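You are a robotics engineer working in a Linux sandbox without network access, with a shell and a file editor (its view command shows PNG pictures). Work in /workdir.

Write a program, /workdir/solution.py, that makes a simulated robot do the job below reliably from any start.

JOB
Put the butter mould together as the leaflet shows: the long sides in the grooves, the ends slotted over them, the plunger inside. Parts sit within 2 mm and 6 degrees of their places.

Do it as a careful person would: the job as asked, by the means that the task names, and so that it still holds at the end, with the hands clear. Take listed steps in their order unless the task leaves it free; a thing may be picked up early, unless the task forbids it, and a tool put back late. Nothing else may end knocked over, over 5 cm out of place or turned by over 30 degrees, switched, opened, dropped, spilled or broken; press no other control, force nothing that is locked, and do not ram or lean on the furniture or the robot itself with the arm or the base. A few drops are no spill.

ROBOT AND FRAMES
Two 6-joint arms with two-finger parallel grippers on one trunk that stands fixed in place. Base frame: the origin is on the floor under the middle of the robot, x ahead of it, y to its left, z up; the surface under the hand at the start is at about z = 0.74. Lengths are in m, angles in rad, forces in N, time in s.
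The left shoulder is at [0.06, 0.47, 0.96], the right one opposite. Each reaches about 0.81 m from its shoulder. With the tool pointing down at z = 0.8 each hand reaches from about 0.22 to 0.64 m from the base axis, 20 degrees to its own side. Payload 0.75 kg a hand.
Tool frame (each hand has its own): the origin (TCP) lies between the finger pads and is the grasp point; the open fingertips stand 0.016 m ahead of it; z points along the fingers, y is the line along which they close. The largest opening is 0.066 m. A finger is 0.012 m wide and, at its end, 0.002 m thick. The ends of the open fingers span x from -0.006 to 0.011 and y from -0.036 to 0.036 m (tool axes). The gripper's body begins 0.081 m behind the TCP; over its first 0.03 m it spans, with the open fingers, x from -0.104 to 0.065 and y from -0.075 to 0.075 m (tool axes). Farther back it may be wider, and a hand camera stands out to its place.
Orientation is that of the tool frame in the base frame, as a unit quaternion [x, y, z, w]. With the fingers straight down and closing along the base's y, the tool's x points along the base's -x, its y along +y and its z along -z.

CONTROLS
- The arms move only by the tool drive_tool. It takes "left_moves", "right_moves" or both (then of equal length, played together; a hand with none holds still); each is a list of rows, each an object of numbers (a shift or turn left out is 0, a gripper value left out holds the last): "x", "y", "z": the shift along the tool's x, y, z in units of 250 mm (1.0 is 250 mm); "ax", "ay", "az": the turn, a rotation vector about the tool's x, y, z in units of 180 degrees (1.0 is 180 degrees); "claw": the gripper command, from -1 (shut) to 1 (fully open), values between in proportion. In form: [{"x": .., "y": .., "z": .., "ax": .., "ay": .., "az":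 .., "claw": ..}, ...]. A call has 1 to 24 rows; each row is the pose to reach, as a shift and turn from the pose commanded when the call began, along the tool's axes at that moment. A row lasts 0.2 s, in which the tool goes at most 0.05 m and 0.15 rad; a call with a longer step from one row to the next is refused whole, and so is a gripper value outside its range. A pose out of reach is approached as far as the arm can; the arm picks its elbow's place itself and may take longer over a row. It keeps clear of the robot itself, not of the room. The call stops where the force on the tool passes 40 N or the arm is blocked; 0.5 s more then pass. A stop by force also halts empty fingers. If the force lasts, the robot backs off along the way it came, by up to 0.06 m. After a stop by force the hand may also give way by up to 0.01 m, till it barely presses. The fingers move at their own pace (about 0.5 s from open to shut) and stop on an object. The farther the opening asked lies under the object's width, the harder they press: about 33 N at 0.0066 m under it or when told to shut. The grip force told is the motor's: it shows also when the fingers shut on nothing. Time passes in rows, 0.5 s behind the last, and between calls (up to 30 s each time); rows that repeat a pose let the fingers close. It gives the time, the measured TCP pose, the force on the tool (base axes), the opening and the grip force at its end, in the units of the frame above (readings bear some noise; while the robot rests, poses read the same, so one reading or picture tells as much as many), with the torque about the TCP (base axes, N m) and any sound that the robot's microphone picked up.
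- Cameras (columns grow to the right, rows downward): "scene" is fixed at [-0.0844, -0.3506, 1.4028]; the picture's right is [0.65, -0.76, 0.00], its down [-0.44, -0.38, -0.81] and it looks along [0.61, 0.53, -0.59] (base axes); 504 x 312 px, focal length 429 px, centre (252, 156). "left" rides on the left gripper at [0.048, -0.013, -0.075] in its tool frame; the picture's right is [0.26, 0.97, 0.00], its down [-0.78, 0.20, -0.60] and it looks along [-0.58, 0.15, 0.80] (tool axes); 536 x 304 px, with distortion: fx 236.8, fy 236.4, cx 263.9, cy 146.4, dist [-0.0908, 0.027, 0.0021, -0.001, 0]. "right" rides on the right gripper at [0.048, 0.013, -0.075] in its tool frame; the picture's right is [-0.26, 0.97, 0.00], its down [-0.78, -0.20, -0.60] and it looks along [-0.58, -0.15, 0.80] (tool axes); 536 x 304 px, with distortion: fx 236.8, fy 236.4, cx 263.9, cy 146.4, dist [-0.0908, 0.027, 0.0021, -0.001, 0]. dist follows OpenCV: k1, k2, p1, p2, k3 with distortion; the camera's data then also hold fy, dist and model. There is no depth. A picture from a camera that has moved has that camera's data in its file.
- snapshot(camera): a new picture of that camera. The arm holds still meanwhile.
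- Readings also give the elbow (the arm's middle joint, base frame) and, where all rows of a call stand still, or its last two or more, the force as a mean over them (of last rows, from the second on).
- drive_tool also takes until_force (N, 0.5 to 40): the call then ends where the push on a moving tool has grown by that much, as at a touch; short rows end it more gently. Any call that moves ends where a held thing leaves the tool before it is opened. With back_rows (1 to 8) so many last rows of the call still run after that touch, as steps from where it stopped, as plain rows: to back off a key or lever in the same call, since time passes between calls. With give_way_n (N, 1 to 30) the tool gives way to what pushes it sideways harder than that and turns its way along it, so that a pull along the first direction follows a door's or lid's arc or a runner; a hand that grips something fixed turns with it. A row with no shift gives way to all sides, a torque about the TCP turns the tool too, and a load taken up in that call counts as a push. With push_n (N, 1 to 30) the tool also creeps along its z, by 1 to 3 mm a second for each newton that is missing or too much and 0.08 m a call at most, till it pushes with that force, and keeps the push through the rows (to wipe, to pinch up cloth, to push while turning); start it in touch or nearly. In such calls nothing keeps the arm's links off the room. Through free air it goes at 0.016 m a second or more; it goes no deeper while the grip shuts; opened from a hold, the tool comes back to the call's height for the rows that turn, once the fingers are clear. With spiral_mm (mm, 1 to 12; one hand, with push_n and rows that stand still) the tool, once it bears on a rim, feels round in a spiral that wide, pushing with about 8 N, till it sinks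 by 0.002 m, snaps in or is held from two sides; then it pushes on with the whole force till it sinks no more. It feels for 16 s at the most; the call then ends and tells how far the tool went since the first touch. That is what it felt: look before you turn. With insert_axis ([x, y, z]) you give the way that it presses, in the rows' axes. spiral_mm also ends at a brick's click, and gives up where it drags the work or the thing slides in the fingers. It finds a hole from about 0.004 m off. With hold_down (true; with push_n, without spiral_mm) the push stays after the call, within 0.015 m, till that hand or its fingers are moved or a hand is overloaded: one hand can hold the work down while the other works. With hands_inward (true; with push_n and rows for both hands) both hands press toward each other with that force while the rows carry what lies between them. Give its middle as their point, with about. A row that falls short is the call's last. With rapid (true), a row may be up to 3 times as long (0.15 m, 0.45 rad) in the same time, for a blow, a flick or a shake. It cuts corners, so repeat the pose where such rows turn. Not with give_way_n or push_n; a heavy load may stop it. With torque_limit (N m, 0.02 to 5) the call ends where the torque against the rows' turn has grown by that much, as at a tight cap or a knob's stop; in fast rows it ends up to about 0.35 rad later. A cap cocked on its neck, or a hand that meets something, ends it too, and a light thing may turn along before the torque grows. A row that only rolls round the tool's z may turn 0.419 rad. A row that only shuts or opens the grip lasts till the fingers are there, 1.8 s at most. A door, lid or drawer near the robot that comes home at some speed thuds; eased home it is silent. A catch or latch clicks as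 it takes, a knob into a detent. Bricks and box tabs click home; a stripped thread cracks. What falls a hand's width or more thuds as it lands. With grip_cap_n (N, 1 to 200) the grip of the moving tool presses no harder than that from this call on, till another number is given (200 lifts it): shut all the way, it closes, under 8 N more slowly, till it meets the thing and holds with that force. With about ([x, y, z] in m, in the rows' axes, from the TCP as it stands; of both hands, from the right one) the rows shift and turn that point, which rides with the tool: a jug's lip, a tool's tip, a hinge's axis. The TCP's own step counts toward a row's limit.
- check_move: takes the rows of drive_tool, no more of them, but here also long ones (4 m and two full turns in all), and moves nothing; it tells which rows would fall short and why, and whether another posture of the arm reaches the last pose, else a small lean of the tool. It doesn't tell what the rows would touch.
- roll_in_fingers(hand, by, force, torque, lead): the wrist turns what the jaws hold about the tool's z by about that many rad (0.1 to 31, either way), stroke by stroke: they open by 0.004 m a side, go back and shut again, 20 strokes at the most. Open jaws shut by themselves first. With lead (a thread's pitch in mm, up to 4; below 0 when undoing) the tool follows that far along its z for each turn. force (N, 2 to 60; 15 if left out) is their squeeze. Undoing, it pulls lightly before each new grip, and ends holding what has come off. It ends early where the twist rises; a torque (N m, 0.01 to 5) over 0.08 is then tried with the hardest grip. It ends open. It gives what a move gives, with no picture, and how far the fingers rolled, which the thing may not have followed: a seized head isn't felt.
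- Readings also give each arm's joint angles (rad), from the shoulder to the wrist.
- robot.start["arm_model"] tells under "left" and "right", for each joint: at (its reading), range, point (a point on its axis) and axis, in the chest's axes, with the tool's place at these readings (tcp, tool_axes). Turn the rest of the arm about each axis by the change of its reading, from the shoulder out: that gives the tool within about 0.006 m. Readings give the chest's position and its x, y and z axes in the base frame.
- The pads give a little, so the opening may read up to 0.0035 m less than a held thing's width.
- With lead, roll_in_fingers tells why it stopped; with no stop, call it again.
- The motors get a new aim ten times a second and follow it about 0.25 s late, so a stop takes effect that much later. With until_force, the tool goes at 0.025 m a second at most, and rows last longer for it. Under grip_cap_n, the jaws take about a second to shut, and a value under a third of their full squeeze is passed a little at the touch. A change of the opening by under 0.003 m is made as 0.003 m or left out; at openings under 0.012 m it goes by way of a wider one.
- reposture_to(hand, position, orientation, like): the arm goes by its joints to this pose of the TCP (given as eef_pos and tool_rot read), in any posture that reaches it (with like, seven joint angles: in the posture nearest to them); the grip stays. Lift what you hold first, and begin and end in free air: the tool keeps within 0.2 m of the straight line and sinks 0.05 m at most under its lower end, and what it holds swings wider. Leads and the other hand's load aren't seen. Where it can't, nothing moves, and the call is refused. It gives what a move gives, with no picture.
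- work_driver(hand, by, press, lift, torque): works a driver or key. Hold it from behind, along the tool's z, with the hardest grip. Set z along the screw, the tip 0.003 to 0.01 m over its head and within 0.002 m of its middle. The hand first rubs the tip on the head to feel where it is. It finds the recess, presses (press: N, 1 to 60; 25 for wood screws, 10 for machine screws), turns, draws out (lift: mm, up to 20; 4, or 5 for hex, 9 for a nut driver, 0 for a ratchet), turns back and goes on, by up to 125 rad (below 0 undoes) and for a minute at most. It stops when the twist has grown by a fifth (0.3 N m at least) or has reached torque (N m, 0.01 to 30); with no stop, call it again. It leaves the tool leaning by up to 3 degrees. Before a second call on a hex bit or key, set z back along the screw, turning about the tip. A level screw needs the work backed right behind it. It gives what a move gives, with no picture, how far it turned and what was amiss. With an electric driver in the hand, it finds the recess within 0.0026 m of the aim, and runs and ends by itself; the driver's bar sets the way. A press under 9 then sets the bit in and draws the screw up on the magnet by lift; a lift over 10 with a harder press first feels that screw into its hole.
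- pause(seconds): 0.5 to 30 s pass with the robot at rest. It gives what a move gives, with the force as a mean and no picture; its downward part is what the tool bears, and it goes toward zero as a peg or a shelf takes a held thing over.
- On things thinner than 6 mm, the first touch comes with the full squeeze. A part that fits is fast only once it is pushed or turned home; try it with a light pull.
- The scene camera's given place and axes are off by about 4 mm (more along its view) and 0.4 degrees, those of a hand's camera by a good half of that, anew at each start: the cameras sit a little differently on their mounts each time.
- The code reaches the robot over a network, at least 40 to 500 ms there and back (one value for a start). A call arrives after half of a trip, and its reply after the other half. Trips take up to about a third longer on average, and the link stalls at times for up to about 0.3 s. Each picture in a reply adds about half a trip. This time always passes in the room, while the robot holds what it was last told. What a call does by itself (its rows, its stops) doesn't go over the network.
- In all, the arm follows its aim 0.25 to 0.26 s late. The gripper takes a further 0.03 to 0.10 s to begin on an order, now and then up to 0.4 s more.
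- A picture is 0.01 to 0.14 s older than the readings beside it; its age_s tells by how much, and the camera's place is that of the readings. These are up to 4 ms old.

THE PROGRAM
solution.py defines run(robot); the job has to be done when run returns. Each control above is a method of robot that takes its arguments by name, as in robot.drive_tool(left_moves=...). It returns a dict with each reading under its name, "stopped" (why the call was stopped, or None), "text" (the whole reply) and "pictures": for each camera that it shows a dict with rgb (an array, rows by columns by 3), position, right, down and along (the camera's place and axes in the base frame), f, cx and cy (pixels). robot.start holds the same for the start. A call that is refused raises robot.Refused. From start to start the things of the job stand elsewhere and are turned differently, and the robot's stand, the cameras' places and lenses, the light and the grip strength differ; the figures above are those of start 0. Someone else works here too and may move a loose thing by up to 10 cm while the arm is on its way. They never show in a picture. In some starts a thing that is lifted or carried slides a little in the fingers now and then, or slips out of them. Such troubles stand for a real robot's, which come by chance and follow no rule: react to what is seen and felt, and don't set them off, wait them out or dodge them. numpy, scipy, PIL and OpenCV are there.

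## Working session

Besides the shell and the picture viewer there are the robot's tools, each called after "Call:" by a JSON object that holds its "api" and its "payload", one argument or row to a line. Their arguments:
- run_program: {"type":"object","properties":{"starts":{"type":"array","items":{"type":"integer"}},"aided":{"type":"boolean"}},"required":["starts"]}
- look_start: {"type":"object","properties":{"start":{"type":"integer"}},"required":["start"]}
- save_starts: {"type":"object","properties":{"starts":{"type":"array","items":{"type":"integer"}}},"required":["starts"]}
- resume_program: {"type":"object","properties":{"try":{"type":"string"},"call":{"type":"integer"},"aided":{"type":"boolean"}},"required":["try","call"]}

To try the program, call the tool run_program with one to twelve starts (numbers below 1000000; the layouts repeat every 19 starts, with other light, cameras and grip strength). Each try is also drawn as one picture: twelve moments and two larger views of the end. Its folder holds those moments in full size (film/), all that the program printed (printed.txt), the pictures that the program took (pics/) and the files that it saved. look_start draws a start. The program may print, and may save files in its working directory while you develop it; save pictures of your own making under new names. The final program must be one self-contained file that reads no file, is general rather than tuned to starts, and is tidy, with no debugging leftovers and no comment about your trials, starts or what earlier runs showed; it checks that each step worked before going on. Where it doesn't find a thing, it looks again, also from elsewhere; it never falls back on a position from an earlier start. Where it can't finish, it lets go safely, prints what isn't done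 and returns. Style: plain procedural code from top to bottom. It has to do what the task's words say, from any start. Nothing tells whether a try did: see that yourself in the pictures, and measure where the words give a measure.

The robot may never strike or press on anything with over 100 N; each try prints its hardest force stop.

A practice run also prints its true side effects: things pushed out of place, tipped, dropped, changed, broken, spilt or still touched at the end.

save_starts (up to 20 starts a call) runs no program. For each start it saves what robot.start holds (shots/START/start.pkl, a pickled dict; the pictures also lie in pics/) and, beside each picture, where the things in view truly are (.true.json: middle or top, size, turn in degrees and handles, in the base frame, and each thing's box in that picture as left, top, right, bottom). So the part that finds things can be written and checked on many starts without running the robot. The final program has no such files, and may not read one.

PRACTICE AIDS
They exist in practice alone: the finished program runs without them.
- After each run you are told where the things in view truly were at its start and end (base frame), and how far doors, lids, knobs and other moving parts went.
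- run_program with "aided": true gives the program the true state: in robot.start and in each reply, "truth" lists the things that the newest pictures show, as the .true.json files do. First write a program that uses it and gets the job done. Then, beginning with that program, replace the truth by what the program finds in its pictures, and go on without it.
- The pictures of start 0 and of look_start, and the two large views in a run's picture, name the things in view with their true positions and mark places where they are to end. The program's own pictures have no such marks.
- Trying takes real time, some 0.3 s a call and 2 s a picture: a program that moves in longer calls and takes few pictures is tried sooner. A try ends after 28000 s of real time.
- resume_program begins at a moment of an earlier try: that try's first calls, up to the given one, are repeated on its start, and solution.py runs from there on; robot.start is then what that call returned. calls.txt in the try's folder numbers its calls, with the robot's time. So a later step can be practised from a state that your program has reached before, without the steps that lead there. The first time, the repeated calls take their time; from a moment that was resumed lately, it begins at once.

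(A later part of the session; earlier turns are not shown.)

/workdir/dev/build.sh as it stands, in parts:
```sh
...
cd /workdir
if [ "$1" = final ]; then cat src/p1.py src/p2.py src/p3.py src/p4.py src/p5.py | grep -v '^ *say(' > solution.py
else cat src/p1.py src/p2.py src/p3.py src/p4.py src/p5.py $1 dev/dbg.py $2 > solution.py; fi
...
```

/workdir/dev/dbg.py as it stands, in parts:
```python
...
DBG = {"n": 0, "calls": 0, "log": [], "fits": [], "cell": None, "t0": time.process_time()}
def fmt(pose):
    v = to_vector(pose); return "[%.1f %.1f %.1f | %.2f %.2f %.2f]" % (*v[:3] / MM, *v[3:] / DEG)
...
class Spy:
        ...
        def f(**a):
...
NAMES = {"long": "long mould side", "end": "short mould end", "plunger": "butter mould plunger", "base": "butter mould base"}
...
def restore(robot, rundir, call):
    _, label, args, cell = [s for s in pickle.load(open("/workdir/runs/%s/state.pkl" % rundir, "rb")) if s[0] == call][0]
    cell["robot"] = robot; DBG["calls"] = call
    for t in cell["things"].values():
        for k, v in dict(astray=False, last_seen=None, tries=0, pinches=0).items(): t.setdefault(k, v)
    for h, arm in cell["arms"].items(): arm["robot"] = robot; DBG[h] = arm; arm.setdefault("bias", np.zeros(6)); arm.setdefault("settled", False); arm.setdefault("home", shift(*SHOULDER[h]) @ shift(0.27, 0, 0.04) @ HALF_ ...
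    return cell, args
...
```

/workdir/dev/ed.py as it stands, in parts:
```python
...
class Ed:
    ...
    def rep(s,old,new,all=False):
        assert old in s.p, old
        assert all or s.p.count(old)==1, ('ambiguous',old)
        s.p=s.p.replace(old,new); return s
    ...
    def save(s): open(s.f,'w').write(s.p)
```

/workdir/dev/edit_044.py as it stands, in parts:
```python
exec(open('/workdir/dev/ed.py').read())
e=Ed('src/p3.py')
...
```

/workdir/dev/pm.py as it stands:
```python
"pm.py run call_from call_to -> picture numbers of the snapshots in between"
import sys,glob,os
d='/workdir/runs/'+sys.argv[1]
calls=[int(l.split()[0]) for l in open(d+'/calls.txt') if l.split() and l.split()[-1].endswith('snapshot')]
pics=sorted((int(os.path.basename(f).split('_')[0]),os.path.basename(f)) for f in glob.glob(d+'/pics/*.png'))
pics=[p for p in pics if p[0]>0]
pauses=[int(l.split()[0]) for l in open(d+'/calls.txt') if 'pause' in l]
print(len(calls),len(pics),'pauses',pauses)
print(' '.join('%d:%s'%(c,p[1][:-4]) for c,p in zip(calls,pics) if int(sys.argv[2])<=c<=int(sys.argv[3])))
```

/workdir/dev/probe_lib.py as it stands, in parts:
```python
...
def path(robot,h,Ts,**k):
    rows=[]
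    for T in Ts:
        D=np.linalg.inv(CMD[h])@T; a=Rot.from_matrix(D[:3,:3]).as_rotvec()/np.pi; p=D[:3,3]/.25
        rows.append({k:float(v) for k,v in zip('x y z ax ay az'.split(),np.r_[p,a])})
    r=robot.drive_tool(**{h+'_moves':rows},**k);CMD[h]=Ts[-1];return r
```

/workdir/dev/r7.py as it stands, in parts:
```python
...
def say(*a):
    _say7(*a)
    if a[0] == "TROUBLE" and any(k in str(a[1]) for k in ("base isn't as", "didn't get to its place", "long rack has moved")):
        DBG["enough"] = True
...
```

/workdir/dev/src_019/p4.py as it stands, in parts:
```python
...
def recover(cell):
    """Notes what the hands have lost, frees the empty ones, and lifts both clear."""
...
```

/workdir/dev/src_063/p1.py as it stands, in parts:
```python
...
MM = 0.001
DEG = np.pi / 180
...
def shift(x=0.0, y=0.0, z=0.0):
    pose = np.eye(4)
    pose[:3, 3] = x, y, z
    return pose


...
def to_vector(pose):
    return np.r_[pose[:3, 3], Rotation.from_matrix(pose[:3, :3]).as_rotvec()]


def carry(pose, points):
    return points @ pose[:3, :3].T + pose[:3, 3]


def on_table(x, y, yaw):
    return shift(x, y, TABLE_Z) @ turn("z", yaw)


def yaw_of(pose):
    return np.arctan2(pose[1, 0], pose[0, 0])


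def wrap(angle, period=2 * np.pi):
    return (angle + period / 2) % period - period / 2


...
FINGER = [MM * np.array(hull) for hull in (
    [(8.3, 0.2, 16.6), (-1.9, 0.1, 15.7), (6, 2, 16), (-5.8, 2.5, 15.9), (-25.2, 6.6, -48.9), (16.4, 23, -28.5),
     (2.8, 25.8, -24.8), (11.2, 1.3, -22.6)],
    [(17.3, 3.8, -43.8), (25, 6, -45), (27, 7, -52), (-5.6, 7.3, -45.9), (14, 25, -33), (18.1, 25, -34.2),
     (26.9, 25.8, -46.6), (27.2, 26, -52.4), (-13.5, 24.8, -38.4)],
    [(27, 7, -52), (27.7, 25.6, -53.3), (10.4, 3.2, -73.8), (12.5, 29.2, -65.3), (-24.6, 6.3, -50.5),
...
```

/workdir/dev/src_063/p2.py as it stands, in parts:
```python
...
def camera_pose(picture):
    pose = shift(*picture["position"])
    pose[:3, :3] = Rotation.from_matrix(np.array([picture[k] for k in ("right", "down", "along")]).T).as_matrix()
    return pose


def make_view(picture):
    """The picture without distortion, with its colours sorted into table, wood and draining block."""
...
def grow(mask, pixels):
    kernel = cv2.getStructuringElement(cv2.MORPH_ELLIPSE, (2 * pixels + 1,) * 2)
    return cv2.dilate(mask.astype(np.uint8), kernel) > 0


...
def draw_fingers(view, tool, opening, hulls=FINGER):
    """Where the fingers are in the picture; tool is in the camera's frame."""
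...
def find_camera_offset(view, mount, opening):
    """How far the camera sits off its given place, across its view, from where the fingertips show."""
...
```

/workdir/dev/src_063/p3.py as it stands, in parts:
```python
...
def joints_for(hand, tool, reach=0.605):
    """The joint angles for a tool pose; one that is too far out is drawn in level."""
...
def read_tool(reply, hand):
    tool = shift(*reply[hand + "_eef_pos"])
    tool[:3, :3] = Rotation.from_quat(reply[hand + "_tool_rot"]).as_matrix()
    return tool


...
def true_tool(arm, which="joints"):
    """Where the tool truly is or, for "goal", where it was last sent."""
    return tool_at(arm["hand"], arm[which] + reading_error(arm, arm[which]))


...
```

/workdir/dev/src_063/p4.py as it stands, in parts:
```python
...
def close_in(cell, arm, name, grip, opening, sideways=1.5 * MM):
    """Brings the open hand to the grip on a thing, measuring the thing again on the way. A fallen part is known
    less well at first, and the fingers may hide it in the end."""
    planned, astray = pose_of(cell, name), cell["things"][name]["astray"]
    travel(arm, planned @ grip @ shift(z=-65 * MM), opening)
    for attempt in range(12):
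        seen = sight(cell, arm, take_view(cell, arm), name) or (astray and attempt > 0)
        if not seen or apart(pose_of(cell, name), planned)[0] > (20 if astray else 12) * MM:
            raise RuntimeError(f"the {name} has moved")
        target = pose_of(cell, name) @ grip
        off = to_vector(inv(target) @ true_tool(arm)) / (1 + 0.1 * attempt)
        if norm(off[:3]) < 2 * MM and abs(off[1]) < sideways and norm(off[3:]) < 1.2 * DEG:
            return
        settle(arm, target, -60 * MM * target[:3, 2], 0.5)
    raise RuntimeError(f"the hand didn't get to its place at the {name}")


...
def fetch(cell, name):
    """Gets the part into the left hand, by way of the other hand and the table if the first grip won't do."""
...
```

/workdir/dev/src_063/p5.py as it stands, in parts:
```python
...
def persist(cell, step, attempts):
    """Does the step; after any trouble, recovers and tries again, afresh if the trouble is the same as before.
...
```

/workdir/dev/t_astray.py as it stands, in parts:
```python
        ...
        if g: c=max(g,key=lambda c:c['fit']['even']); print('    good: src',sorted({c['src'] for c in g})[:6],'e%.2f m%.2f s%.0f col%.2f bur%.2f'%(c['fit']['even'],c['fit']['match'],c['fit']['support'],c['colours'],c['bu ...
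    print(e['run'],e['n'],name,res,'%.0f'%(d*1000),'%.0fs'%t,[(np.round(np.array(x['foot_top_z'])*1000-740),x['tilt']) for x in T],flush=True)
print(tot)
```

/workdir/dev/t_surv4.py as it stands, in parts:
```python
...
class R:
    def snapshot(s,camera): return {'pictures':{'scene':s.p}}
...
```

```bash
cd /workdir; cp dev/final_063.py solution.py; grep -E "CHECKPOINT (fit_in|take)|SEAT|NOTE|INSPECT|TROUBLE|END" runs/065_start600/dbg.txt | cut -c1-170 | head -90
```

```text
c29 p9 CHECKPOINT take long 1
c40 p14 CHECKPOINT fit_in long 1
c52 p19 END [0.35 0.45 6.46 0.34 0.12 0.16]
c52 p19 SEAT long 1 6.6
c63 p23 END [ 0.15 -0.71  6.    0.   -0.08  0.18]
c63 p23 SEAT long 1 6.1
c76 p28 END [-0.4  -0.28  6.89  0.25 -0.03 -0.17]
c76 p28 SEAT long 1 6.9
c93 p34 END [ 0.35 -0.05  0.51  0.03 -0.25  0.14]
c93 p34 SEAT long 1 0.8
c102 p36 INSPECT long 1 [ 0.97  0.43  0.02 -0.23 -0.03  0.12] top 0.1 TRUE [0.6 0.  0. ] tilt 0
c102 p36 CHECKPOINT take long 2
c111 p40 CHECKPOINT fit_in long 2
c126 p46 END [ 0.27 -0.05  5.84  0.1  -0.33 -0.29]
c126 p46 SEAT long 2 6.3
c141 p52 END [ 0.37 -0.48  5.83 -0.1  -0.25 -0.17]
c141 p52 SEAT long 2 6.2
c149 p55 END [-0.05 -1.    6.64 -0.01 -0.1  -0.25]
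c149 p55 SEAT long 2 6.8
c161 p60 END [-0.74 -0.81  8.31 -0.08  0.09  0.19]
c161 p60 SEAT long 2 8.4
c173 p64 END [-0.39  0.31  0.86  0.32  0.05  0.03]
c173 p64 SEAT long 2 0.9
c182 p66 INSPECT long 1 [ 0.86  0.32  0.01 -0.31 -0.14  0.1 ] top 0.2 TRUE [0.6 0.  0. ] tilt 0
c182 p66 INSPECT long 2 [ 0.54  0.58  0.63 -0.42 -0.02  0.3 ] top 0.7 TRUE [0.7 0.4 0. ] tilt 0
c182 p66 CHECKPOINT take end 2
c200 p71 CHECKPOINT take end 2
c211 p75 CHECKPOINT fit_in end 2
c242 p83 END [-0.13 -0.25  0.04 -0.32 -0.32  0.26]
c242 p83 SEAT end 2 0.3
c250 p85 INSPECT long 1 [ 0.44  0.11  0.05 -0.48  0.12  0.17] top 0.2 TRUE [-0.2  0.5  0. ] tilt 0
c250 p85 INSPECT long 2 [ 0.56  0.42  0.21 -0.28  0.14  0.37] top 0.4 TRUE [-0.6 -0.   0. ] tilt 0
c250 p85 INSPECT end 2 [ 0.8  -1.01  0.1  -0.15  0.37  0.08] top 0.5 TRUE [ 0.2 -0.6  0.7] tilt 0
c250 p85 CHECKPOINT take end 1
c264 p88 CHECKPOINT take end 1
c281 p93 CHECKPOINT take end 1
c292 p97 CHECKPOINT fit_in end 1
c321 p104 END [-0.75 -0.42  1.44 -0.18 -0.08 -0.13]
c321 p104 SEAT end 1 1.5
c329 p106 INSPECT long 1 [ 0.7   0.32 -0.23  0.04 -0.11  0.12] top -0.1 TRUE [0.6 0.  0. ] tilt 0
c329 p106 INSPECT long 2 [ 0.68  0.41  0.21 -0.08  0.03  0.29] top 0.3 TRUE [ 0.2 -0.5  0. ] tilt 0
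c329 p106 INSPECT end 1 [-0.08 -1.48  0.26 -0.78  0.69  0.19] top 0.9 TRUE [-0.7 -0.3 -0.3] tilt 0
c329 p106 INSPECT end 2 [ 0.89 -1.06  0.24 -0.2   0.47 -0.02] top 0.7 TRUE [ 0.2 -0.6 -0.3] tilt 0
c329 p106 NOTE true up end 2 [ 1.07 -0.76  0.  ]
c342 p110 INSPECT long 1 [-0.02  0.64 -0.3  -0.09 -0.01  0.07] top -0.3 TRUE [-0.7 -0.4  0. ] tilt 0
c342 p110 INSPECT long 2 [-0.89  0.8   0.36 -0.18 -0.55  0.36] top 1.1 TRUE [-1.5  0.5  0. ] tilt 0
c342 p110 INSPECT end 1 [ 0.23 -1.06  0.75 -0.85  0.72  0.57] top 1.5 TRUE [-0.2  0.6 -0.3] tilt 0
c342 p110 INSPECT end 2 [ 0.57  0.46  0.56 -0.33  0.78 -0.1 ] top 1.3 TRUE [-0.1  0.8 -0.3] tilt 0
c342 p110 CHECKPOINT take plunger
c351 p114 CHECKPOINT fit_in plunger
c385 p124 END [ 0.27 -0.56  1.48  0.23 -0.09  0.22]
c385 p124 SEAT plunger 1.5
c393 p126 INSPECT plunger [ 1.45  0.1   0.88  0.    0.03 -0.  ] top 0.9 TRUE [ 0. -0.  0.] tilt 0
c393 p126 INSPECT long 1 [ 0.04  0.78 -0.9  -0.02  0.18  0.08] top -0.7 TRUE [-0.7 -0.4  0. ] tilt 0
c393 p126 INSPECT long 2 [-0.08  0.87 -0.24 -0.   -0.04  0.31] top -0.2 TRUE [-0.6 -0.   0. ] tilt 0
c393 p126 INSPECT end 1 [ 0.58 -1.05  0.63 -0.68  0.91  0.5 ] top 1.5 TRUE [ 0.3  1.4 -0.3] tilt 0
c393 p126 INSPECT end 2 [ 0.88  0.07 -0.07  0.17  0.9   0.21] top 0.8 TRUE [-0.1  0.8 -0.3] tilt 0
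c393 p126 NOTE true up plunger [1.15 0.28 0.  ]
c408 p131 INSPECT plunger [-0.42  0.96  0.3  -0.   -0.01 -0.  ] top 0.3 TRUE [-2.2  0.1  0. ] tilt 0
c408 p131 INSPECT long 1 [-0.    1.1  -0.94 -0.15  0.05 -0.18] top -0.9 TRUE [-1.6  0.1  0. ] tilt 0
c408 p131 INSPECT long 2 [-0.29  0.53 -0.36 -0.05 -0.15  0.13] top -0.2 TRUE [-0.6 -0.   0. ] tilt 0
c408 p131 INSPECT end 1 [ 0.86 -0.97  0.18 -0.12  0.73  0.14] top 0.9 TRUE [0.3 1.4 0.7] tilt 2
c408 p131 INSPECT end 2 [ 0.76 -0.23 -0.33  0.01  0.79  0.02] top 0.4 TRUE [-0.1  0.8 -0.3] tilt 0
c408 p131 NOTE true up plunger [-0.72  1.14  0.  ]
c428 p138 INSPECT plunger [-0.27  1.16  0.77 -0.01 -0.01 -0.  ] top 0.8 TRUE [-2.2  0.1  0. ] tilt 0
c428 p138 INSPECT long 1 [ 0.06  1.14 -0.59 -0.15 -0.01 -0.07] top -0.6 TRUE [-1.6  0.1  0. ] tilt 0
c428 p138 INSPECT long 2 [-0.2   0.47  0.18 -0.05 -0.14  0.2 ] top 0.4 TRUE [-0.6 -0.   0. ] tilt 0
c428 p138 INSPECT end 1 [ 0.65 -0.99  0.71 -0.27  0.96  0.27] top 1.7 TRUE [0.3 1.4 0.7] tilt 2
c428 p138 INSPECT end 2 [ 0.83 -0.06  0.21  0.24  0.8   0.11] top 1.0 TRUE [-0.1  0.8 -0.3] tilt 0
c428 p138 NOTE true up plunger [-0.58  1.34  0.  ]
c442 p142 INSPECT plunger [-0.19  1.42  0.74 -0.01 -0.01 -0.  ] top 0.7 TRUE [-1.7  1.   0. ] tilt 0
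c442 p142 INSPECT long 1 [-0.12  1.19 -0.68 -0.14 -0.01 -0.13] top -0.7 TRUE [-1.6  0.1  0. ] tilt 0
c442 p142 INSPECT long 2 [-0.26  0.48  0.1  -0.09 -0.12  0.14] top 0.3 TRUE [-0.6 -0.   0. ] tilt 0
c442 p142 INSPECT end 1 [ 0.76 -0.91  0.67 -0.12  0.89  0.17] top 1.5 TRUE [0.3 1.4 0.7] tilt 2
c442 p142 INSPECT end 2 [ 0.73 -0.16  0.1   0.02  0.79  0.04] top 0.9 TRUE [-0.1  0.8 -0.3] tilt 0
c442 p142 NOTE true up plunger [-0.49  1.6   0.  ]
c458 p147 INSPECT plunger [-0.48  1.89  0.69 -0.01 -0.01 -0.  ] top 0.7 TRUE [-1.7  1.   0. ] tilt 0
c458 p147 INSPECT long 1 [ 0.14  1.13 -0.48 -0.17  0.05 -0.09] top -0.4 TRUE [-1.6  0.1  0. ] tilt 0
c458 p147 INSPECT long 2 [-0.22  0.52  0.23 -0.1  -0.13  0.16] top 0.4 TRUE [-0.6 -0.   0. ] tilt 0
c458 p147 INSPECT end 1 [ 0.73 -1.    0.75 -0.34  0.96  0.19] top 1.7 TRUE [0.3 1.4 0.7] tilt 2
c458 p147 INSPECT end 2 [ 0.82 -0.12  0.26  0.27  0.88 -0.02] top 1.1 TRUE [-0.1  0.8 -0.3] tilt 0
c458 p147 NOTE true up plunger [-0.78  2.07  0.  ]
c476 p153 INSPECT plunger [-0.49  1.29  0.63 -0.01 -0.01 -0.  ] top 0.6 TRUE [-2.2  0.1  0. ] tilt 0
c476 p153 INSPECT long 1 [ 0.07  1.23 -0.73 -0.12  0.07 -0.13] top -0.6 TRUE [-1.6  0.1  0. ] tilt 0
c476 p153 INSPECT long 2 [-0.22  0.53  0.07 -0.11 -0.12  0.14] top 0.2 TRUE [-0.6 -0.   0. ] tilt 0
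c476 p153 INSPECT end 1 [ 0.77 -0.97  0.56 -0.32  0.99  0.19] top 1.5 TRUE [0.3 1.4 0.7] tilt 2
c476 p153 INSPECT end 2 [ 0.79 -0.17  0.05  0.17  0.87 -0.01] top 0.9 TRUE [-0.1  0.8 -0.3] tilt 0
c476 p153 NOTE true up plunger [-0.79  1.47  0.  ]
c490 p157 INSPECT plunger [ 0.13  0.79  0.72 -0.    0.    0.  ] top 0.7 TRUE [-1.4 -0.4  0. ] tilt 0
c490 p157 INSPECT long 1 [ 0.12  1.24 -0.62 -0.08 -0.01 -0.09] top -0.6 TRUE [-1.6  0.1  0. ] tilt 0
```

```bash
cd /workdir; python dev/pm.py 063_start610 150 420; grep -E "CHECKPOINT" runs/065_start610/dbg.txt | cut -c1-100 | tr '\n' ';'; echo; grep -E "CHECKPOINT" runs/065_start611/dbg.txt | cut -c1-100 | tr '\n' ';'
```

```text
289 289 pauses [125, 250, 276, 302, 353, 400, 460, 520, 584, 621, 670, 717, 814]
150:181_left 153:184_left 157:189_right 159:191_right 161:193_right 166:199_right 170:203_left 176:210_left 178:212_left 180:214_left 190:225_left 192:227_left 199:235_left 201:237_left 203:239_left 206:242_left 208:244_left 210:246_left 212:248_left 218:255_left 220:257_left 233:270_left 238:276_left 241:279_left 245:283_right 247:285_right 249:288_right 262:301_left 264:303_left 267:307_left 271:311_right 273:313_right 275:315_right 288:329_left 290:331_left 293:334_left 297:339_right 299:341_right 301:343_right 314:357_left 316:359_left 319:362_left 323:366_right 325:369_right 327:371_right 329:373_right 331:375_right 333:378_right 335:380_right 337:382_right 339:384_right 341:386_right 343:388_right 345:390_right 347:392_right 349:394_right 351:396_right 365:411_left 367:413_left 370:416_left 374:421_right 376:423_right 378:425_right 380:427_right 382:429_right 384:431_right 386:433_right 388:435_right 390:437_right 392:439_right 394:441_right 396:444_right 398:446_right 412:460_left 414:462_left 417:465_left
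c17 p6 CHECKPOINT inspect;c21 p8 CHECKPOINT recover;c34 p10 CHECKPOINT inspect;c34 p10 CHECKPOINT fetch long 2;c34 p10 CHECKPOINT take long 2;c43 p14 CHECKPOINT fit_in long 2;c61 p19 CHECKPOINT inspect;c66 p21 CHECKPOINT fetch long 1;c66 p21 CHECKPOINT take long 1;c82 p26 CHECKPOINT take long 1;c91 p30 CHECKPOINT fit_in long 1;c109 p35 CHECKPOINT inspect;c114 p37 CHECKPOINT fetch end 2;c114 p37 CHECKPOINT take end 2;c138 p45 CHECKPOINT take end 2;c151 p50 CHECKPOINT fit_in end 2;c184 p58 CHECKPOINT inspect;c189 p60 CHECKPOINT fetch end 1;c189 p60 CHECKPOINT take end 1;c213 p68 CHECKPOINT take end 1;c224 p72 CHECKPOINT fit_in end 1;c253 p77 CHECKPOINT inspect;c258 p79 CHECKPOINT fetch plunger;c258 p79 CHECKPOINT take plunger;c269 p84 CHECKPOINT fit_in plunger;c297 p90 CHECKPOINT inspect;
c17 p6 CHECKPOINT inspect;c17 p6 CHECKPOINT fetch long 1;c17 p6 CHECKPOINT take long 1;c26 p10 CHECKPOINT fit_in long 1;c58 p19 CHECKPOINT inspect;c63 p21 CHECKPOINT fetch long 2;c63 p21 CHECKPOINT take long 2;c74 p26 CHECKPOINT fit_in long 2;c92 p31 CHECKPOINT inspect;c97 p33 CHECKPOINT fetch end 2;c97 p33 CHECKPOINT take end 2;c116 p38 CHECKPOINT take end 2;c127 p42 CHECKPOINT fit_in end 2;c159 p49 CHECKPOINT inspect;c164 p51 CHECKPOINT fetch end 1;c164 p51 CHECKPOINT take end 1;c182 p56 CHECKPOINT take end 1;c200 p62 CHECKPOINT take end 1;c211 p66 CHECKPOINT fit_in end 1;c241 p72 CHECKPOINT inspect;c246 p74 CHECKPOINT fetch plunger;c246 p74 CHECKPOINT take plunger;c255 p78 CHECKPOINT fit_in plunger;c283 p84 CHECKPOINT inspect;c302 p91 CHECKPOINT inspect;
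```

```bash
cd /workdir; python - <<'E'
exec(open('/workdir/dev/ed.py').read())
e=Ed('src/p4.py')
e.rep('''        off = to_vector(inv(target) @ true_tool(arm)) / (1 + 0.1 * attempt)
''','''        off = to_vector(inv(target) @ true_tool(arm)) / (1 + 0.1 * attempt)
        say("CLOSE", name, attempt, fmt(inv(target) @ true_tool(arm)))
''')
e.save()
E
cat > dev/r8.py <<'E'


# resume a final-build try with a checkpoint of a dev run of the same start
def resume_at(rundir, call, attempts):
    def run(robot):
        cell, args = restore(robot, rundir, call); DBG["calls"] = 1000
        T = robot.snapshot(camera="scene")["truth"]
        for arm in cell["arms"].values():
            arm["joints"] = arm["goal"] = arm["aim"] = joints_for(arm["hand"], read_tool(robot.r.pause(seconds=0.5), arm["hand"]))
            arm["anchor"] = None
        t = [t for t in T if t["name"] == NAMES["base"]]
        if t:
            base = cell["things"]["base"]; yaw = yaw_of(base["pose"])
            base["pose"] = on_table(*t[0]["centre"][:2], yaw + wrap(t[0]["yaw"] * DEG - yaw, np.pi))
        for t in T: say("TRUTH", t["name"], t["centre"], t["yaw"], t["tilt"])
        recover(cell)
        done = persist(cell, globals().get("STEP", assemble), attempts); print("done", done)
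        persist(cell, withdraw, 2)
    return run
E
cat dev/r8.py > dev/r8a.py; cat >> dev/r8a.py <<'E'
RESUME = ("065_start610", 189, 5)
def STEP(cell): fetch(cell, "end 1")
E
dev/build.sh "" dev/r8a.py
```

```text
2202 solution.py
```

Call:
{"api": "resume_program", "payload": {
  "try": "063_start610",
  "call": 241,
  "aided": true
}}

```text
start 610: the program ran to its end; ended at 747 s after 128 calls; force stops 0; side effects: none; picture: runs/066_start610/film.png
truly, at the start (base frame, m): butter mould base middle [0.522, 0.15, 0.751], turned 148.0 degrees; long mould side middle [0.453, 0.587, 0.778], turned -23.0 degrees; short mould end middle [0.446, -0.133, 0.774], turned 9.0 degrees; long mould side middle [0.431, 0.536, 0.778], turned -23.0 degrees; short mould end middle [0.454, -0.189, 0.774], turned 9.0 degrees; butter mould plunger middle [0.568, 0.37, 0.783], turned -179.0 degrees; draining block middle [0.45, -0.161, 0.75], turned -81.0 degrees
truly, at the end (base frame, m): butter mould base middle [0.466, 0.187, 0.751], turned 148.0 degrees; long mould side middle [0.448, 0.159, 0.785], turned -32.0 degrees; short mould end middle [0.462, -0.137, 0.774], turned 12.0 degrees; long mould side middle [0.483, 0.215, 0.785], turned -32.0 degrees; short mould end middle [0.512, 0.158, 0.788], turned 58.0 degrees; butter mould plunger middle [0.568, 0.37, 0.783], turned -179.0 degrees; knurled brass nut middle [0.46, -0.55, 0.746], turned -90.0 degrees; new flame crown middle [0.5, -0.43, 0.747], turned -90.0 degrees; burnt flame crown middle [0.46, -0.64, 0.747], turned -90.0 degrees; pan support middle [0.6, -0.56, 0.759], turned -90.0 degrees; enamel burner cap middle [0.64, -0.42, 0.744], turned -90.0 degrees; draining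 block middle [0.467, -0.164, 0.75], turned -78.0 degrees
Trouble: the end rack has moved
Trouble: the end rack has moved
Trouble: the end rack has moved
Trouble: the hand didn't get to its place at the end 1
Trouble: the hand didn't get to its place at the end 1
done False
cpu 57 s, pictures 38
```

```bash
cd /workdir; cp dev/final_063.py solution.py; grep -v "sight left\|VIEW" runs/066_start610/dbg.txt | cut -c1-210 | head -90; cat dev/ov.py | head -30
```

```text
c1001 p1 TRUTH butter mould base [0.466, 0.187, 0.751] 148.0 0
c1001 p1 TRUTH long mould side [0.448, 0.159, 0.785] -32.0 0
c1001 p1 TRUTH short mould end [0.447, -0.131, 0.775] 8.0 14
c1001 p1 TRUTH long mould side [0.483, 0.215, 0.785] -32.0 0
c1001 p1 TRUTH short mould end [0.512, 0.158, 0.788] 58.0 0
c1001 p1 TRUTH butter mould plunger [0.568, 0.37, 0.783] -179.0 0
c1001 p1 TRUTH knurled brass nut [0.46, -0.55, 0.746] -90.0 0
c1001 p1 TRUTH new flame crown [0.5, -0.43, 0.747] -90.0 0
c1001 p1 TRUTH burnt flame crown [0.46, -0.64, 0.747] -90.0 0
c1001 p1 TRUTH leaflet [0.789, 0.119, 0.873] -98.0 0
c1001 p1 TRUTH draining block [0.452, -0.163, 0.75] -82.0 0
c1001 p1 TRUTH pan support [0.6, -0.56, 0.759] -90.0 0
c1001 p1 TRUTH enamel burner cap [0.64, -0.42, 0.744] -90.0 0
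c1001 p1 TRUTH draining block [0.44, 0.56, 0.75] -113.0 0
c1001 p1 CHECKPOINT recover
c1010 p1 CHECKPOINT fetch end 1
c1010 p1 CHECKPOINT take end 1
c1014 p2 sight right end rack FAILED fits 5 m0.43 s52 z0.6 moved [0.0 0.0 0.0 | 0.00 0.00 0.00]
c1016 p3 sight right end rack ok fits 5 m0.62 s57 z0.6 moved [-0.7 5.8 -0.0 | -0.00 -0.00 -0.58]
c1016 p3 part end 1 ok e0.74 s54 moved [0.2 -0.2 -0.0 | -0.30 -0.05 0.03] true-est [-1.  1.  1.] tilt 14
c1016 p3 GRIP end 1 right [0.0 0.0 34.6 | 0.00 180.00 0.00] at [448.5 -132.3 748.0 | -0.00 -0.00 8.27]
c1018 p4 sight right end rack FAILED fits 5 m0.52 s74 z1.6 moved [-0.0 -0.0 0.0 | -0.00 0.00 -0.00]
c1018 p4 TROUBLE the end rack has moved
c1018 p4 CHECKPOINT recover
c1027 p4 CHECKPOINT fetch end 1
c1027 p4 CHECKPOINT take end 1
c1029 p5 sight right end rack FAILED fits 5 m0.48 s65 z1.2 moved [-0.0 -0.0 0.0 | -0.00 0.00 -0.00]
c1031 p6 sight right end rack ok fits 5 m0.62 s58 z0.6 moved [0.5 0.8 -0.0 | -0.00 -0.00 -0.03]
c1031 p6 part end 1 ok e0.72 s51 moved [0.1 -0.2 -0.0 | -0.28 -0.04 0.02] true-est [-2.  0.  1.] tilt 14
c1031 p6 GRIP end 1 right [0.0 0.0 34.6 | 0.00 180.00 0.00] at [448.8 -131.4 748.0 | -0.00 -0.01 8.25]
c1033 p7 sight right end rack FAILED fits 5 m0.52 s63 z0.6 moved [0.0 0.0 0.0 | 0.00 0.00 -0.00]
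c1033 p7 TROUBLE the end rack has moved
c1033 p7 CHECKPOINT recover
c1042 p7 CHECKPOINT fetch end 1
c1042 p7 CHECKPOINT take end 1
c1044 p8 sight right end rack FAILED fits 5 m0.47 s61 z1.2 moved [0.0 0.0 0.0 | 0.00 0.00 -0.00]
c1046 p9 sight right end rack ok fits 5 m0.62 s57 z0.4 moved [0.0 0.3 0.0 | -0.00 -0.00 -0.02]
c1046 p9 part end 1 ok e0.72 s53 moved [0.1 -0.2 -0.0 | -0.25 -0.04 0.03] true-est [-2.  0.  1.] tilt 14
c1046 p9 GRIP end 1 right [0.0 0.0 34.6 | 0.00 180.00 0.00] at [448.8 -131.1 748.0 | -0.00 -0.01 8.22]
c1048 p10 sight right end rack FAILED fits 5 m0.53 s78 z1.7 moved [0.0 0.0 0.0 | 0.00 -0.00 0.00]
c1048 p10 TROUBLE the end rack has moved
c1048 p10 CHECKPOINT recover
c1057 p10 CHECKPOINT fetch end 1
c1057 p10 CHECKPOINT take end 1
c1059 p11 sight right end rack ok fits 2 m0.81 s36 z3.3 moved [1.8 -1.6 -0.0 | -0.00 0.00 0.18]
c1059 p11 SEARCH end 1  e0.98 s77 [451.0 -134.2 749.2 | 1.77 -18.86 -170.09] true-est [-3. -2.  0.] tilt 14  16s
c1061 p12 sight right end rack ok fits 5 m0.68 s26 z0.5 moved [-0.1 -0.0 0.0 | -0.00 -0.00 -0.02]
c1061 p12 SEARCH end 1 hint e1.00 s96 [451.8 -139.7 750.4 | 2.12 -19.55 -170.44] true-est [-4.  3. -1.] tilt 14  20s
c1061 p12 NOTE found end 1 [451.8 -139.7 750.4 | 2.12 -19.55 -170.44]
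c1063 p13 sight right end 1 ok fits 1 m0.99 s94 z0.4 moved [-1.7 0.9 -1.2 | 0.40 -0.26 0.19]
c1063 p13 sight right end rack ok fits 1 m0.94 s31 z0.9 moved [1.7 -5.4 -0.0 | 0.00 -0.00 0.29]
c1063 p13 GRIP end 1 right [0.0 0.0 34.6 | 180.00 0.00 0.00] at [453.6 -140.6 749.4 | 1.75 -20.16 -170.21]
c1065 p14 sight right end 1 ok fits 1 m0.97 s93 z0.5 moved [-2.5 2.1 -1.1 | 0.18 0.35 -0.02]
c1065 p14 CLOSE end 1 0 [1.8 2.1 -67.0 | -0.43 0.15 -0.12]
c1067 p15 sight right end 1 ok fits 1 m0.98 s104 z0.8 moved [-0.4 -0.1 0.3 | 0.11 0.44 0.09]
c1067 p15 CLOSE end 1 1 [0.5 2.0 -6.7 | -0.65 0.16 -0.20]
c1069 p16 sight right end 1 ok fits 1 m0.96 s104 z4.2 moved [0.0 0.1 -0.1 | -0.05 -0.26 0.01]
c1069 p16 CLOSE end 1 2 [-0.3 3.6 -6.6 | -0.39 -0.68 0.16]
c1071 p17 sight right end 1 ok fits 1 m0.91 s98 z4.2 moved [0.1 0.1 -0.1 | -0.04 0.01 0.08]
c1071 p17 CLOSE end 1 3 [-0.5 3.3 -6.9 | -0.63 -0.37 0.48]
c1073 p18 sight right end 1 ok fits 1 m0.96 s104 z4.8 moved [0.2 0.0 -0.1 | -0.05 -0.05 0.08]
c1073 p18 CLOSE end 1 4 [-0.2 2.1 -6.7 | -0.37 -0.48 0.59]
c1075 p19 sight right end 1 ok fits 1 m0.98 s103 z2.3 moved [-0.0 -0.0 -0.0 | -0.06 0.13 0.05]
c1075 p19 CLOSE end 1 5 [-0.7 1.0 -6.3 | -0.28 -0.19 0.35]
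c1077 p20 sight right end 1 ok fits 1 m0.98 s104 z1.2 moved [-0.1 -0.1 -0.1 | -0.04 0.11 0.02]
c1077 p20 CLOSE end 1 6 [-0.7 1.0 -6.1 | -0.27 0.07 -0.07]
c1079 p21 sight right end 1 ok fits 1 m0.98 s107 z1.3 moved [-0.1 -0.0 -0.0 | -0.02 0.08 0.04]
c1079 p21 CLOSE end 1 7 [0.4 2.4 -6.3 | -0.42 -0.24 -0.06]
c1081 p22 sight right end 1 ok fits 1 m0.99 s105 z1.4 moved [-0.0 0.0 -0.0 | -0.01 0.06 0.02]
c1081 p22 CLOSE end 1 8 [-1.7 1.1 -5.8 | -0.42 -0.18 0.17]
c1083 p23 sight right end 1 ok fits 1 m0.98 s106 z1.7 moved [-0.2 0.2 -0.0 | -0.01 0.04 0.08]
c1083 p23 CLOSE end 1 9 [0.9 0.0 -5.5 | -0.28 -0.23 0.12]
c1085 p24 sight right end 1 ok fits 1 m0.98 s103 z1.6 moved [-0.2 0.0 -0.1 | -0.01 0.03 0.02]
c1085 p24 CLOSE end 1 10 [0.3 0.3 -5.6 | -0.04 -0.23 0.17]
c1087 p25 sight right end 1 ok fits 1 m0.98 s105 z1.5 moved [-0.2 0.0 -0.1 | 0.00 0.02 0.01]
c1087 p25 CLOSE end 1 11 [-0.3 0.5 -5.7 | 0.05 -0.08 0.26]
c1088 p25 TROUBLE the hand didn't get to its place at the end 1
c1088 p25 CHECKPOINT recover
c1097 p25 CHECKPOINT fetch end 1
c1097 p25 CHECKPOINT take end 1
c1099 p26 sight right end 1 ok fits 1 m0.95 s83 z2.5 moved [0.1 0.3 -0.1 | -0.06 0.24 0.58]
c1099 p26 sight right end rack ok fits 1 m0.94 s31 z1.2 moved [3.4 -3.8 -0.0 | -0.00 0.00 1.40]
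c1099 p26 GRIP end 1 right [0.0 0.0 34.6 | 180.00 0.00 0.00] at [457.2 -143.0 748.7 | 3.31 -19.83 -169.02]
c1101 p27 sight right end 1 ok fits 1 m0.97 s93 z0.6 moved [-3.1 1.9 0.4 | 0.13 0.00 1.09]
c1101 p27 CLOSE end 1 0 [3.2 0.7 -66.0 | -0.43 -0.09 1.05]
c1103 p28 sight right end 1 ok fits 1 m0.97 s103 z1.1 moved [-0.8 0.1 0.3 | 0.09 0.02 0.06]
c1103 p28 CLOSE end 1 1 [0.9 1.6 -6.3 | -0.52 -0.29 -0.25]
c1105 p29 sight right end 1 ok fits 1 m0.97 s103 z0.5 moved [-0.2 0.0 -0.1 | 0.03 0.05 0.02]
c1105 p29 CLOSE end 1 2 [-0.8 3.0 -6.4 | -0.57 -0.26 -0.16]
c1107 p30 sight right end 1 ok fits 1 m0.96 s104 z3.5 moved [-0.0 0.1 -0.1 | -0.01 -0.00 0.06]
"ov.py rundir cols scale n... : pictures with fitted edges (n = picture number, a-b ranges; r suffix raw)"
import sys,pickle
exec(open('/workdir/src/p1.py').read()+open('/workdir/src/p2.py').read())
from PIL import Image
def overlay(e,k=1,raw=False):
    v=make_view(e['picture'])
    if 'fingers' in e: hide_fingers(v,*e['fingers'])
    lin=v['linear']**(1/2.2)*np.array([112,126,98.]);im=np.clip(lin*1.1,0,255).astype(np.uint8)
    if not raw: im[~v['valid']]=im[~v['valid']]//2+np.array([0,0,50],np.uint8)
    im=cv2.resize(im,None,fx=k,fy=k,interpolation=cv2.INTER_CUBIC)
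    for f in ([] if raw else e['fits']):
        P=f['fit']['pose'];sh=f['shape'];ch,change,w=visible_edges(v,sh,P,f['others'])
        if not len(ch): continue
        pts=carry(P,sh['points'][ch]);px=project(v,pts);n,_=edge_normals(v,pts,sh['tangents'][ch]@P[:3,:3].T)
        off,clear=match_edges(v,px,n,change,2.5)
        for p,o,c,ww in zip(px,off,clear,w):
            col=(0,255,255) if c>.3 and abs(o)<1 else (255,0,0) if c>.3 else (255,0,255)
            q=((p+.5)*k-.5).round().astype(int);im[q[1]:q[1]+1+(k>1.4),q[0]:q[0]+1+(k>1.4)]=col
    cv2.putText(im,'p%d c%d '%(e['n'],e['call'])+' '.join('%.2f'%f['fit']['match'] for f in e['fits']),(4,16),0,.5,(255,255,0),1,cv2.LINE_AA)
    return cv2.resize(im,(int(600*k),int(336*k))) if im.shape[1]!=int(600*k) else im
if __name__=='__main__':
    L={e['n']:e for e in pickle.load(open(sys.argv[1]+'/log.pkl','rb'))};cols=int(sys.argv[2]);k=float(sys.argv[3]);ims=[]
    for a in sys.argv[4:]:
        raw=a.endswith('r');a=a.rstrip('r').split('-')
        ims+=[overlay(L[n],k,raw) for n in range(int(a[0]),int(a[-1])+1) if n in L]
    ims=[cv2.resize(i,ims[0].shape[1::-1]) for i in ims]
    while len(ims)%cols: ims.append(ims[0]*0)
    Image.fromarray(np.vstack([np.hstack(ims[i:i+cols]) for i in range(0,len(ims),cols)])).save('/workdir/dev/z1.png')
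```

```bash
cd /workdir; tail -2 runs/066_start610/dbg.txt | cut -c1-200; python dev/ov.py runs/066_start610 2 1.2 3 3r 14r 15 19r 25r
```

```text
c1126 p38 left offsets [ 0.08  0.4  -0.62  0.2   2.01  0.54] mount [-0.81 -2.14 -4.54  0.01 -0.1  -0.12]
c1126 p38 right offsets [ 0.01 -1.34  0.33 -0.88  0.07  1.61] mount [ 0.59 -4.05 -2.55 -0.06 -0.05 -0.  ]
```

View /workdir/dev/z1.png

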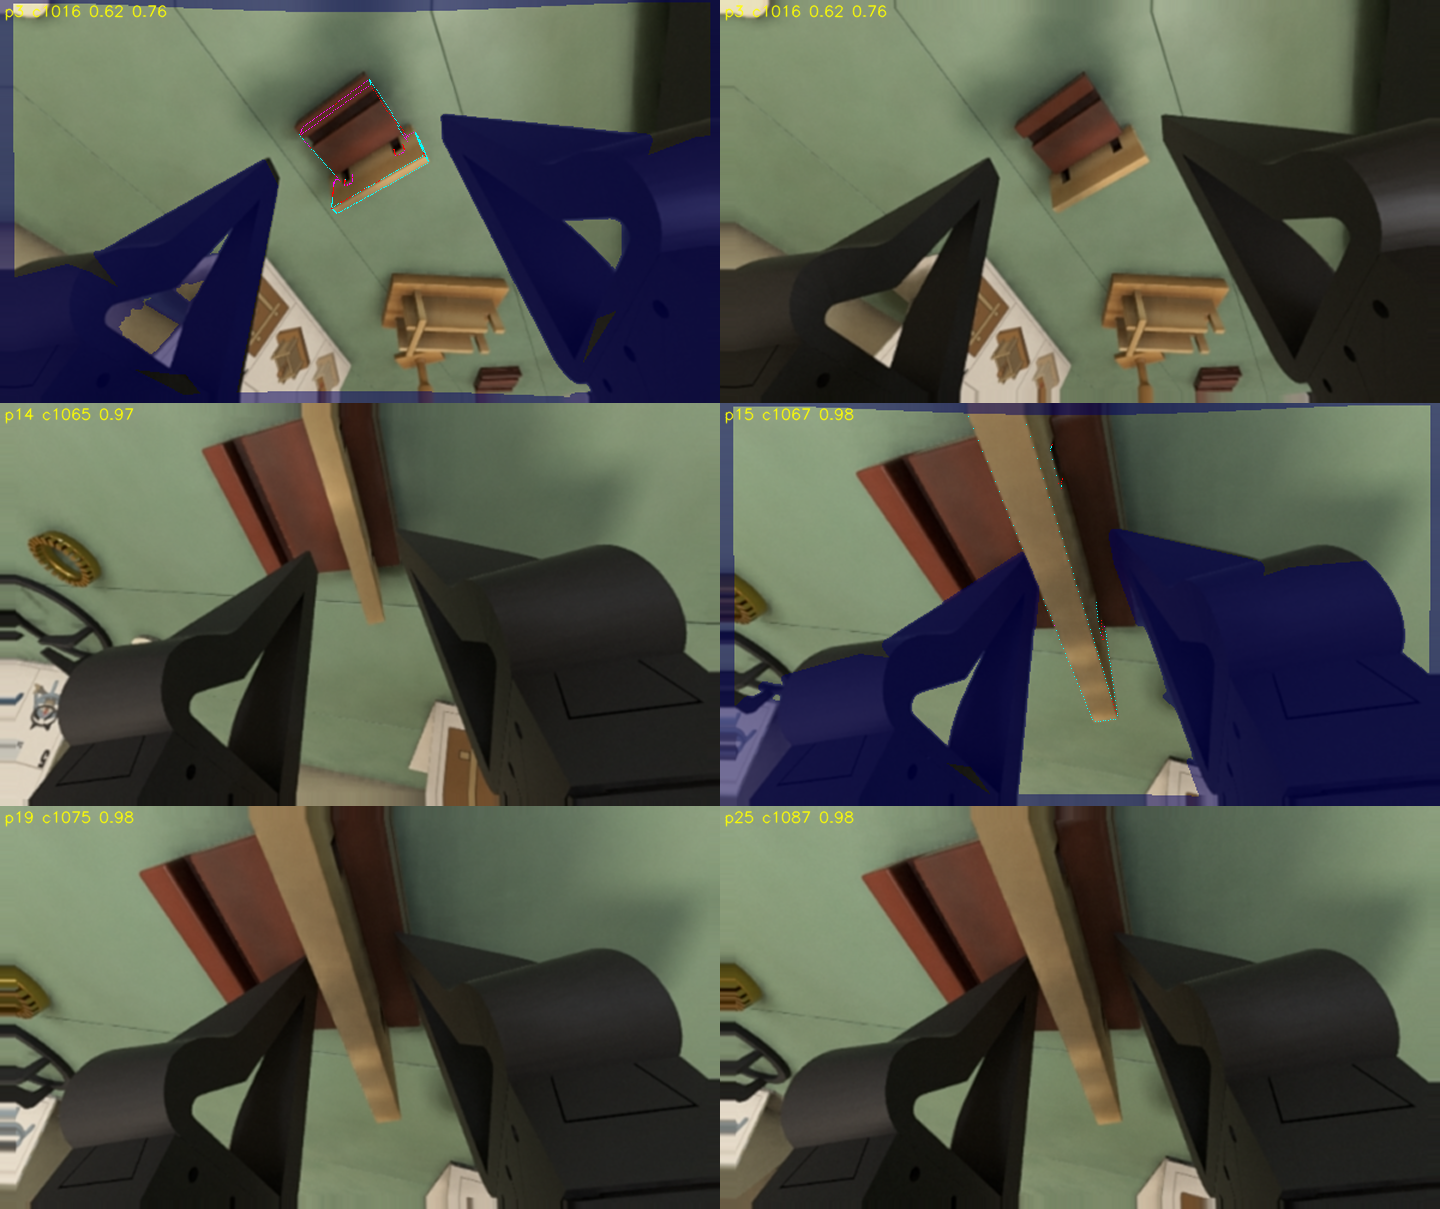

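```bash
cd /workdir; cat > dev/t_tip.py <<'E'
import pickle
exec(open('src/p1.py').read()+open('src/p2.py').read())
np.set_printoptions(precision=1,suppress=True)
L={e['n']:e for e in pickle.load(open('runs/066_start610/log.pkl','rb'))}
for n in (15,19,25):
    e=L[n]; tool,op=e['fingers']; f=e['fits'][0]; P=f['fit']['pose']
    print(n,'opening',op,'tool in board',to_vector(inv(P)@tool)[:3]/MM)
    for s,p in f['others']:
        if abs(s['boxes'][0][1][0]-0.045)<1e-4 and norm(p[:3,3])<0.3:
            for side in (1,-1): print('  tip in block',carry(inv(p)@tool,np.array([0.003,side*(op/2+.001),0.016]))/MM)
            print('  board in block',to_vector(inv(p)@P)/np.repeat([MM,DEG],3))
    for t in e['truth']:
        if t['centre'][1]<-.1 and t['centre'][1]>-.2: print('  ',t['name'],t['centre'],t['tilt'],t['foot_top_z'])
E
python dev/t_tip.py
```

```text
15 opening 0.0324 tool in board [ 0.5 -2.  41.4]
  tip in block [-0.6 47.9 29.8]
  tip in block [-0.5 14.4 37.7]
  board in block [   3.5   23.     9.7    1.6  -21.6 -178.5]
   short mould end [0.447, -0.131, 0.775] 14 [0.748, 0.802]
   draining block [0.452, -0.163, 0.75] 0 [0.74, 0.76]
19 opening 0.0321 tool in board [-0.7 -1.  40.8]
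  tip in block [ 0.4 45.8 29.1]
  tip in block [ 0.5 12.6 36.9]
  board in block [   3.    22.3    9.1    1.2  -21.3 -178.1]
   short mould end [0.446, -0.135, 0.775] 14 [0.748, 0.802]
   draining block [0.452, -0.167, 0.75] 0 [0.74, 0.76]
25 opening 0.0316 tool in board [-0.3 -0.5 40.3]
  tip in block [ 0.8 44.8 28.1]
  tip in block [ 1.  12.1 36. ]
  board in block [   4.1   22.3    8.6    1.8  -21.1 -178.1]
   short mould end [0.451, -0.134, 0.775] 14 [0.748, 0.801]
   draining block [0.457, -0.166, 0.75] 0 [0.74, 0.76]
```

```bash
cd /workdir; cat runs/063_start610/pics/000_right.json; echo; nproc; cat > dev/t_mz.py <<'E'
import glob,os,re,json,pickle,sys
exec(open('src/p1.py').read()+open('src/p2.py').read())
from PIL import Image
from multiprocessing import Pool
cv2.setNumThreads(1)
NOM={}
for h,s in (('left',-1),('right',1)):
    P=pickle.load(open('shots/0/start.pkl','rb')); T=shift(*P[h+'_eef_pos']); T[:3,:3]=Rotation.from_quat(P[h+'_tool_rot']).as_matrix()
    NOM[h]=inv(T)@camera_pose(P['pictures'][h])
def offset3(view, mount, opening):
    dark = cv2.GaussianBlur(np.clip((-0.75 - view["light"]) * 4, -1, 1), (0, 0), 0.7)
    tips = np.arange(dark.shape[0])[:, None] < 0.62 * dark.shape[0]
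    near = grow(draw_fingers(view, inv(mount), opening, FINGER[:1]), 25) & tips & view["valid"]
    def misfit(offset):
        mask = draw_fingers(view, inv(mount @ shift(*offset)), opening, FINGER[:2])
        rim = near & grow(~mask, 7)
        return 3 * (norm(offset*[1,1,.5]) / MM) ** 2 + dark[rim & grow(mask, 7) & ~mask].sum() - dark[rim & mask].sum()
    best = np.zeros(3)
    for step, count in ((1.5*MM, 4), (0.7*MM, 2), (0.25 * MM, 2)):
        best = min((best + step * (np.array(cell) - count)*[1,1,2] for cell in np.ndindex((2 * count + 1,) * 3)), key=misfit)
    return best, misfit(best), misfit(np.r_[find_camera_offset(view,mount,opening),0])
def one(a):
    s,d,h=a
    f=d+'/pics/000_%s.png'%h
    if not os.path.exists(f): f=sorted(glob.glob(d+'/pics/*%s*.png'%h))[0]
    pic=json.load(open(f[:-4]+'.json')); pic['rgb']=np.array(Image.open(f).convert('RGB'))
    v=make_view(pic)
    return s,h,offset3(v,NOM[h],0.066),find_camera_offset(v,NOM[h],0.066)
if __name__=='__main__':
    seen={}
    for d in sorted(glob.glob('runs/*_start*'))+sorted(glob.glob('shots/*')):
        s=int(re.search(r'(\d+)$',d).group(1))
        if s not in seen and os.path.exists(d+'/pics/000_left.png') and (d.startswith('shots') or open(d+'/calls.txt').readline().startswith('1 ')): seen[s]=d
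    S=[s for s in seen if s>=int(sys.argv[1])]
    with Pool(os.cpu_count()) as p: R=p.map(one,[(s,seen[s],h) for s in S for h in ('left','right')])
    pickle.dump(R,open('dev/mz.pkl','wb'))
    np.set_printoptions(precision=1,suppress=True)
    for s,h,(o,m,m0),o2 in R:
        if s>=600: print(s,h,o/MM,int(m),int(m0),o2/MM)
    for h in NOM:
        A=np.array([r[2][0] for r in R if r[1]==h])/MM; print(h,len(A),'mean',A.mean(0),'sd',A.std(0),'min',A.min(0),'max',A.max(0))
E
time python dev/t_mz.py 540
```

```text
{"position": [0.284, -0.113, 1.0756], "right": [0.2514, 0.9676, -0.0222], "down": [0.7858, -0.1907, 0.5883], "along": [0.565, -0.1653, -0.8084], "f": 236.8, "cx": 263.9, "cy": 146.4, "fy": 236.4, "dist": [-0.0908, 0.027, 0.0021, -0.001, 0], "model": "radial", "age_s": 0.039}
2
600 left [-0.4  1.2  2.6] -7039 -6721 [-0.2  2.2]
600 right [-2.8  1.2  4. ] -6808 -6266 [-3.8  2.8]
601 left [-2.4 -1.1  8.8] -6372 -4838 [-0.2  2.2]
601 right [-1.5  1.5  3.5] -6825 -6241 [-2.  3.]
602 left [ 0.  -5.2  1.4] -5967 -5718 [ 0.  -4.8]
602 right [-1.2 -3.2  2.6] -6646 -6195 [-1.5 -2.5]
603 left [ 1.8 -5.   6.9] -6389 -5584 [ 3.2 -2.8]
603 right [ 0.  -0.2  0.5] -6735 -6704 [0. 0.]
604 left [ 0.8 -2.  -1.2] -6499 -6411 [ 1.  -2.5]
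604 right [-0.8 -1.2  0.3] -6683 -6643 [-1. -1.]
605 left [-1.1 -1.5  4.6] -6916 -5813 [-0.5  0.2]
605 right [ 1.2 -0.8  3.7] -6850 -6474 [0.8 0.5]
606 left [-0.7  0.7  3.2] -7331 -6492 [0. 2.]
606 right [2.8 0.  3.5] -6792 -6262 [2.2 1.2]
607 left [-1.1  1.5  7.9] -6855 -5532 [1.  4.5]
607 right [ 1.1  0.  -3. ] -6520 -6042 [ 1.2 -1. ]
608 left [ 1.1 -2.7  3.3] -6485 -5853 [ 1.2 -1.5]
608 right [0.4 1.2 1. ] -6925 -6853 [0.5 1.8]
609 left [-2.6 -2.   3.6] -6197 -5831 [-2.2 -0.8]
609 right [-0.4  0.  -3.9] -6659 -6222 [-0.2 -1.2]
610 left [-1.  -2.8 -2.6] -6175 -5839 [-1.2 -3.8]
610 right [ 0.  -0.4 -5.6] -6668 -5535 [ 0.2 -2.2]
611 left [-0.4 -2.2  1.4] -6747 -6587 [-0.2 -1.8]
611 right [ 1.1 -0.8  1.6] -5039 -4746 [ 0.8 -0.5]
left 31 mean [-0.1 -1.3  2.7] sd [1.4 1.7 2.8] min [-3.2 -5.2 -2.6] max [2.3 1.5 8.8]
right 31 mean [ 0.3 -0.4  2.2] sd [1.5 1.1 3.3] min [-2.8 -3.2 -5.6] max [3.  1.5 6.7]
real	1m37.586s
user	3m4.869s
sys	0m0.746s
```

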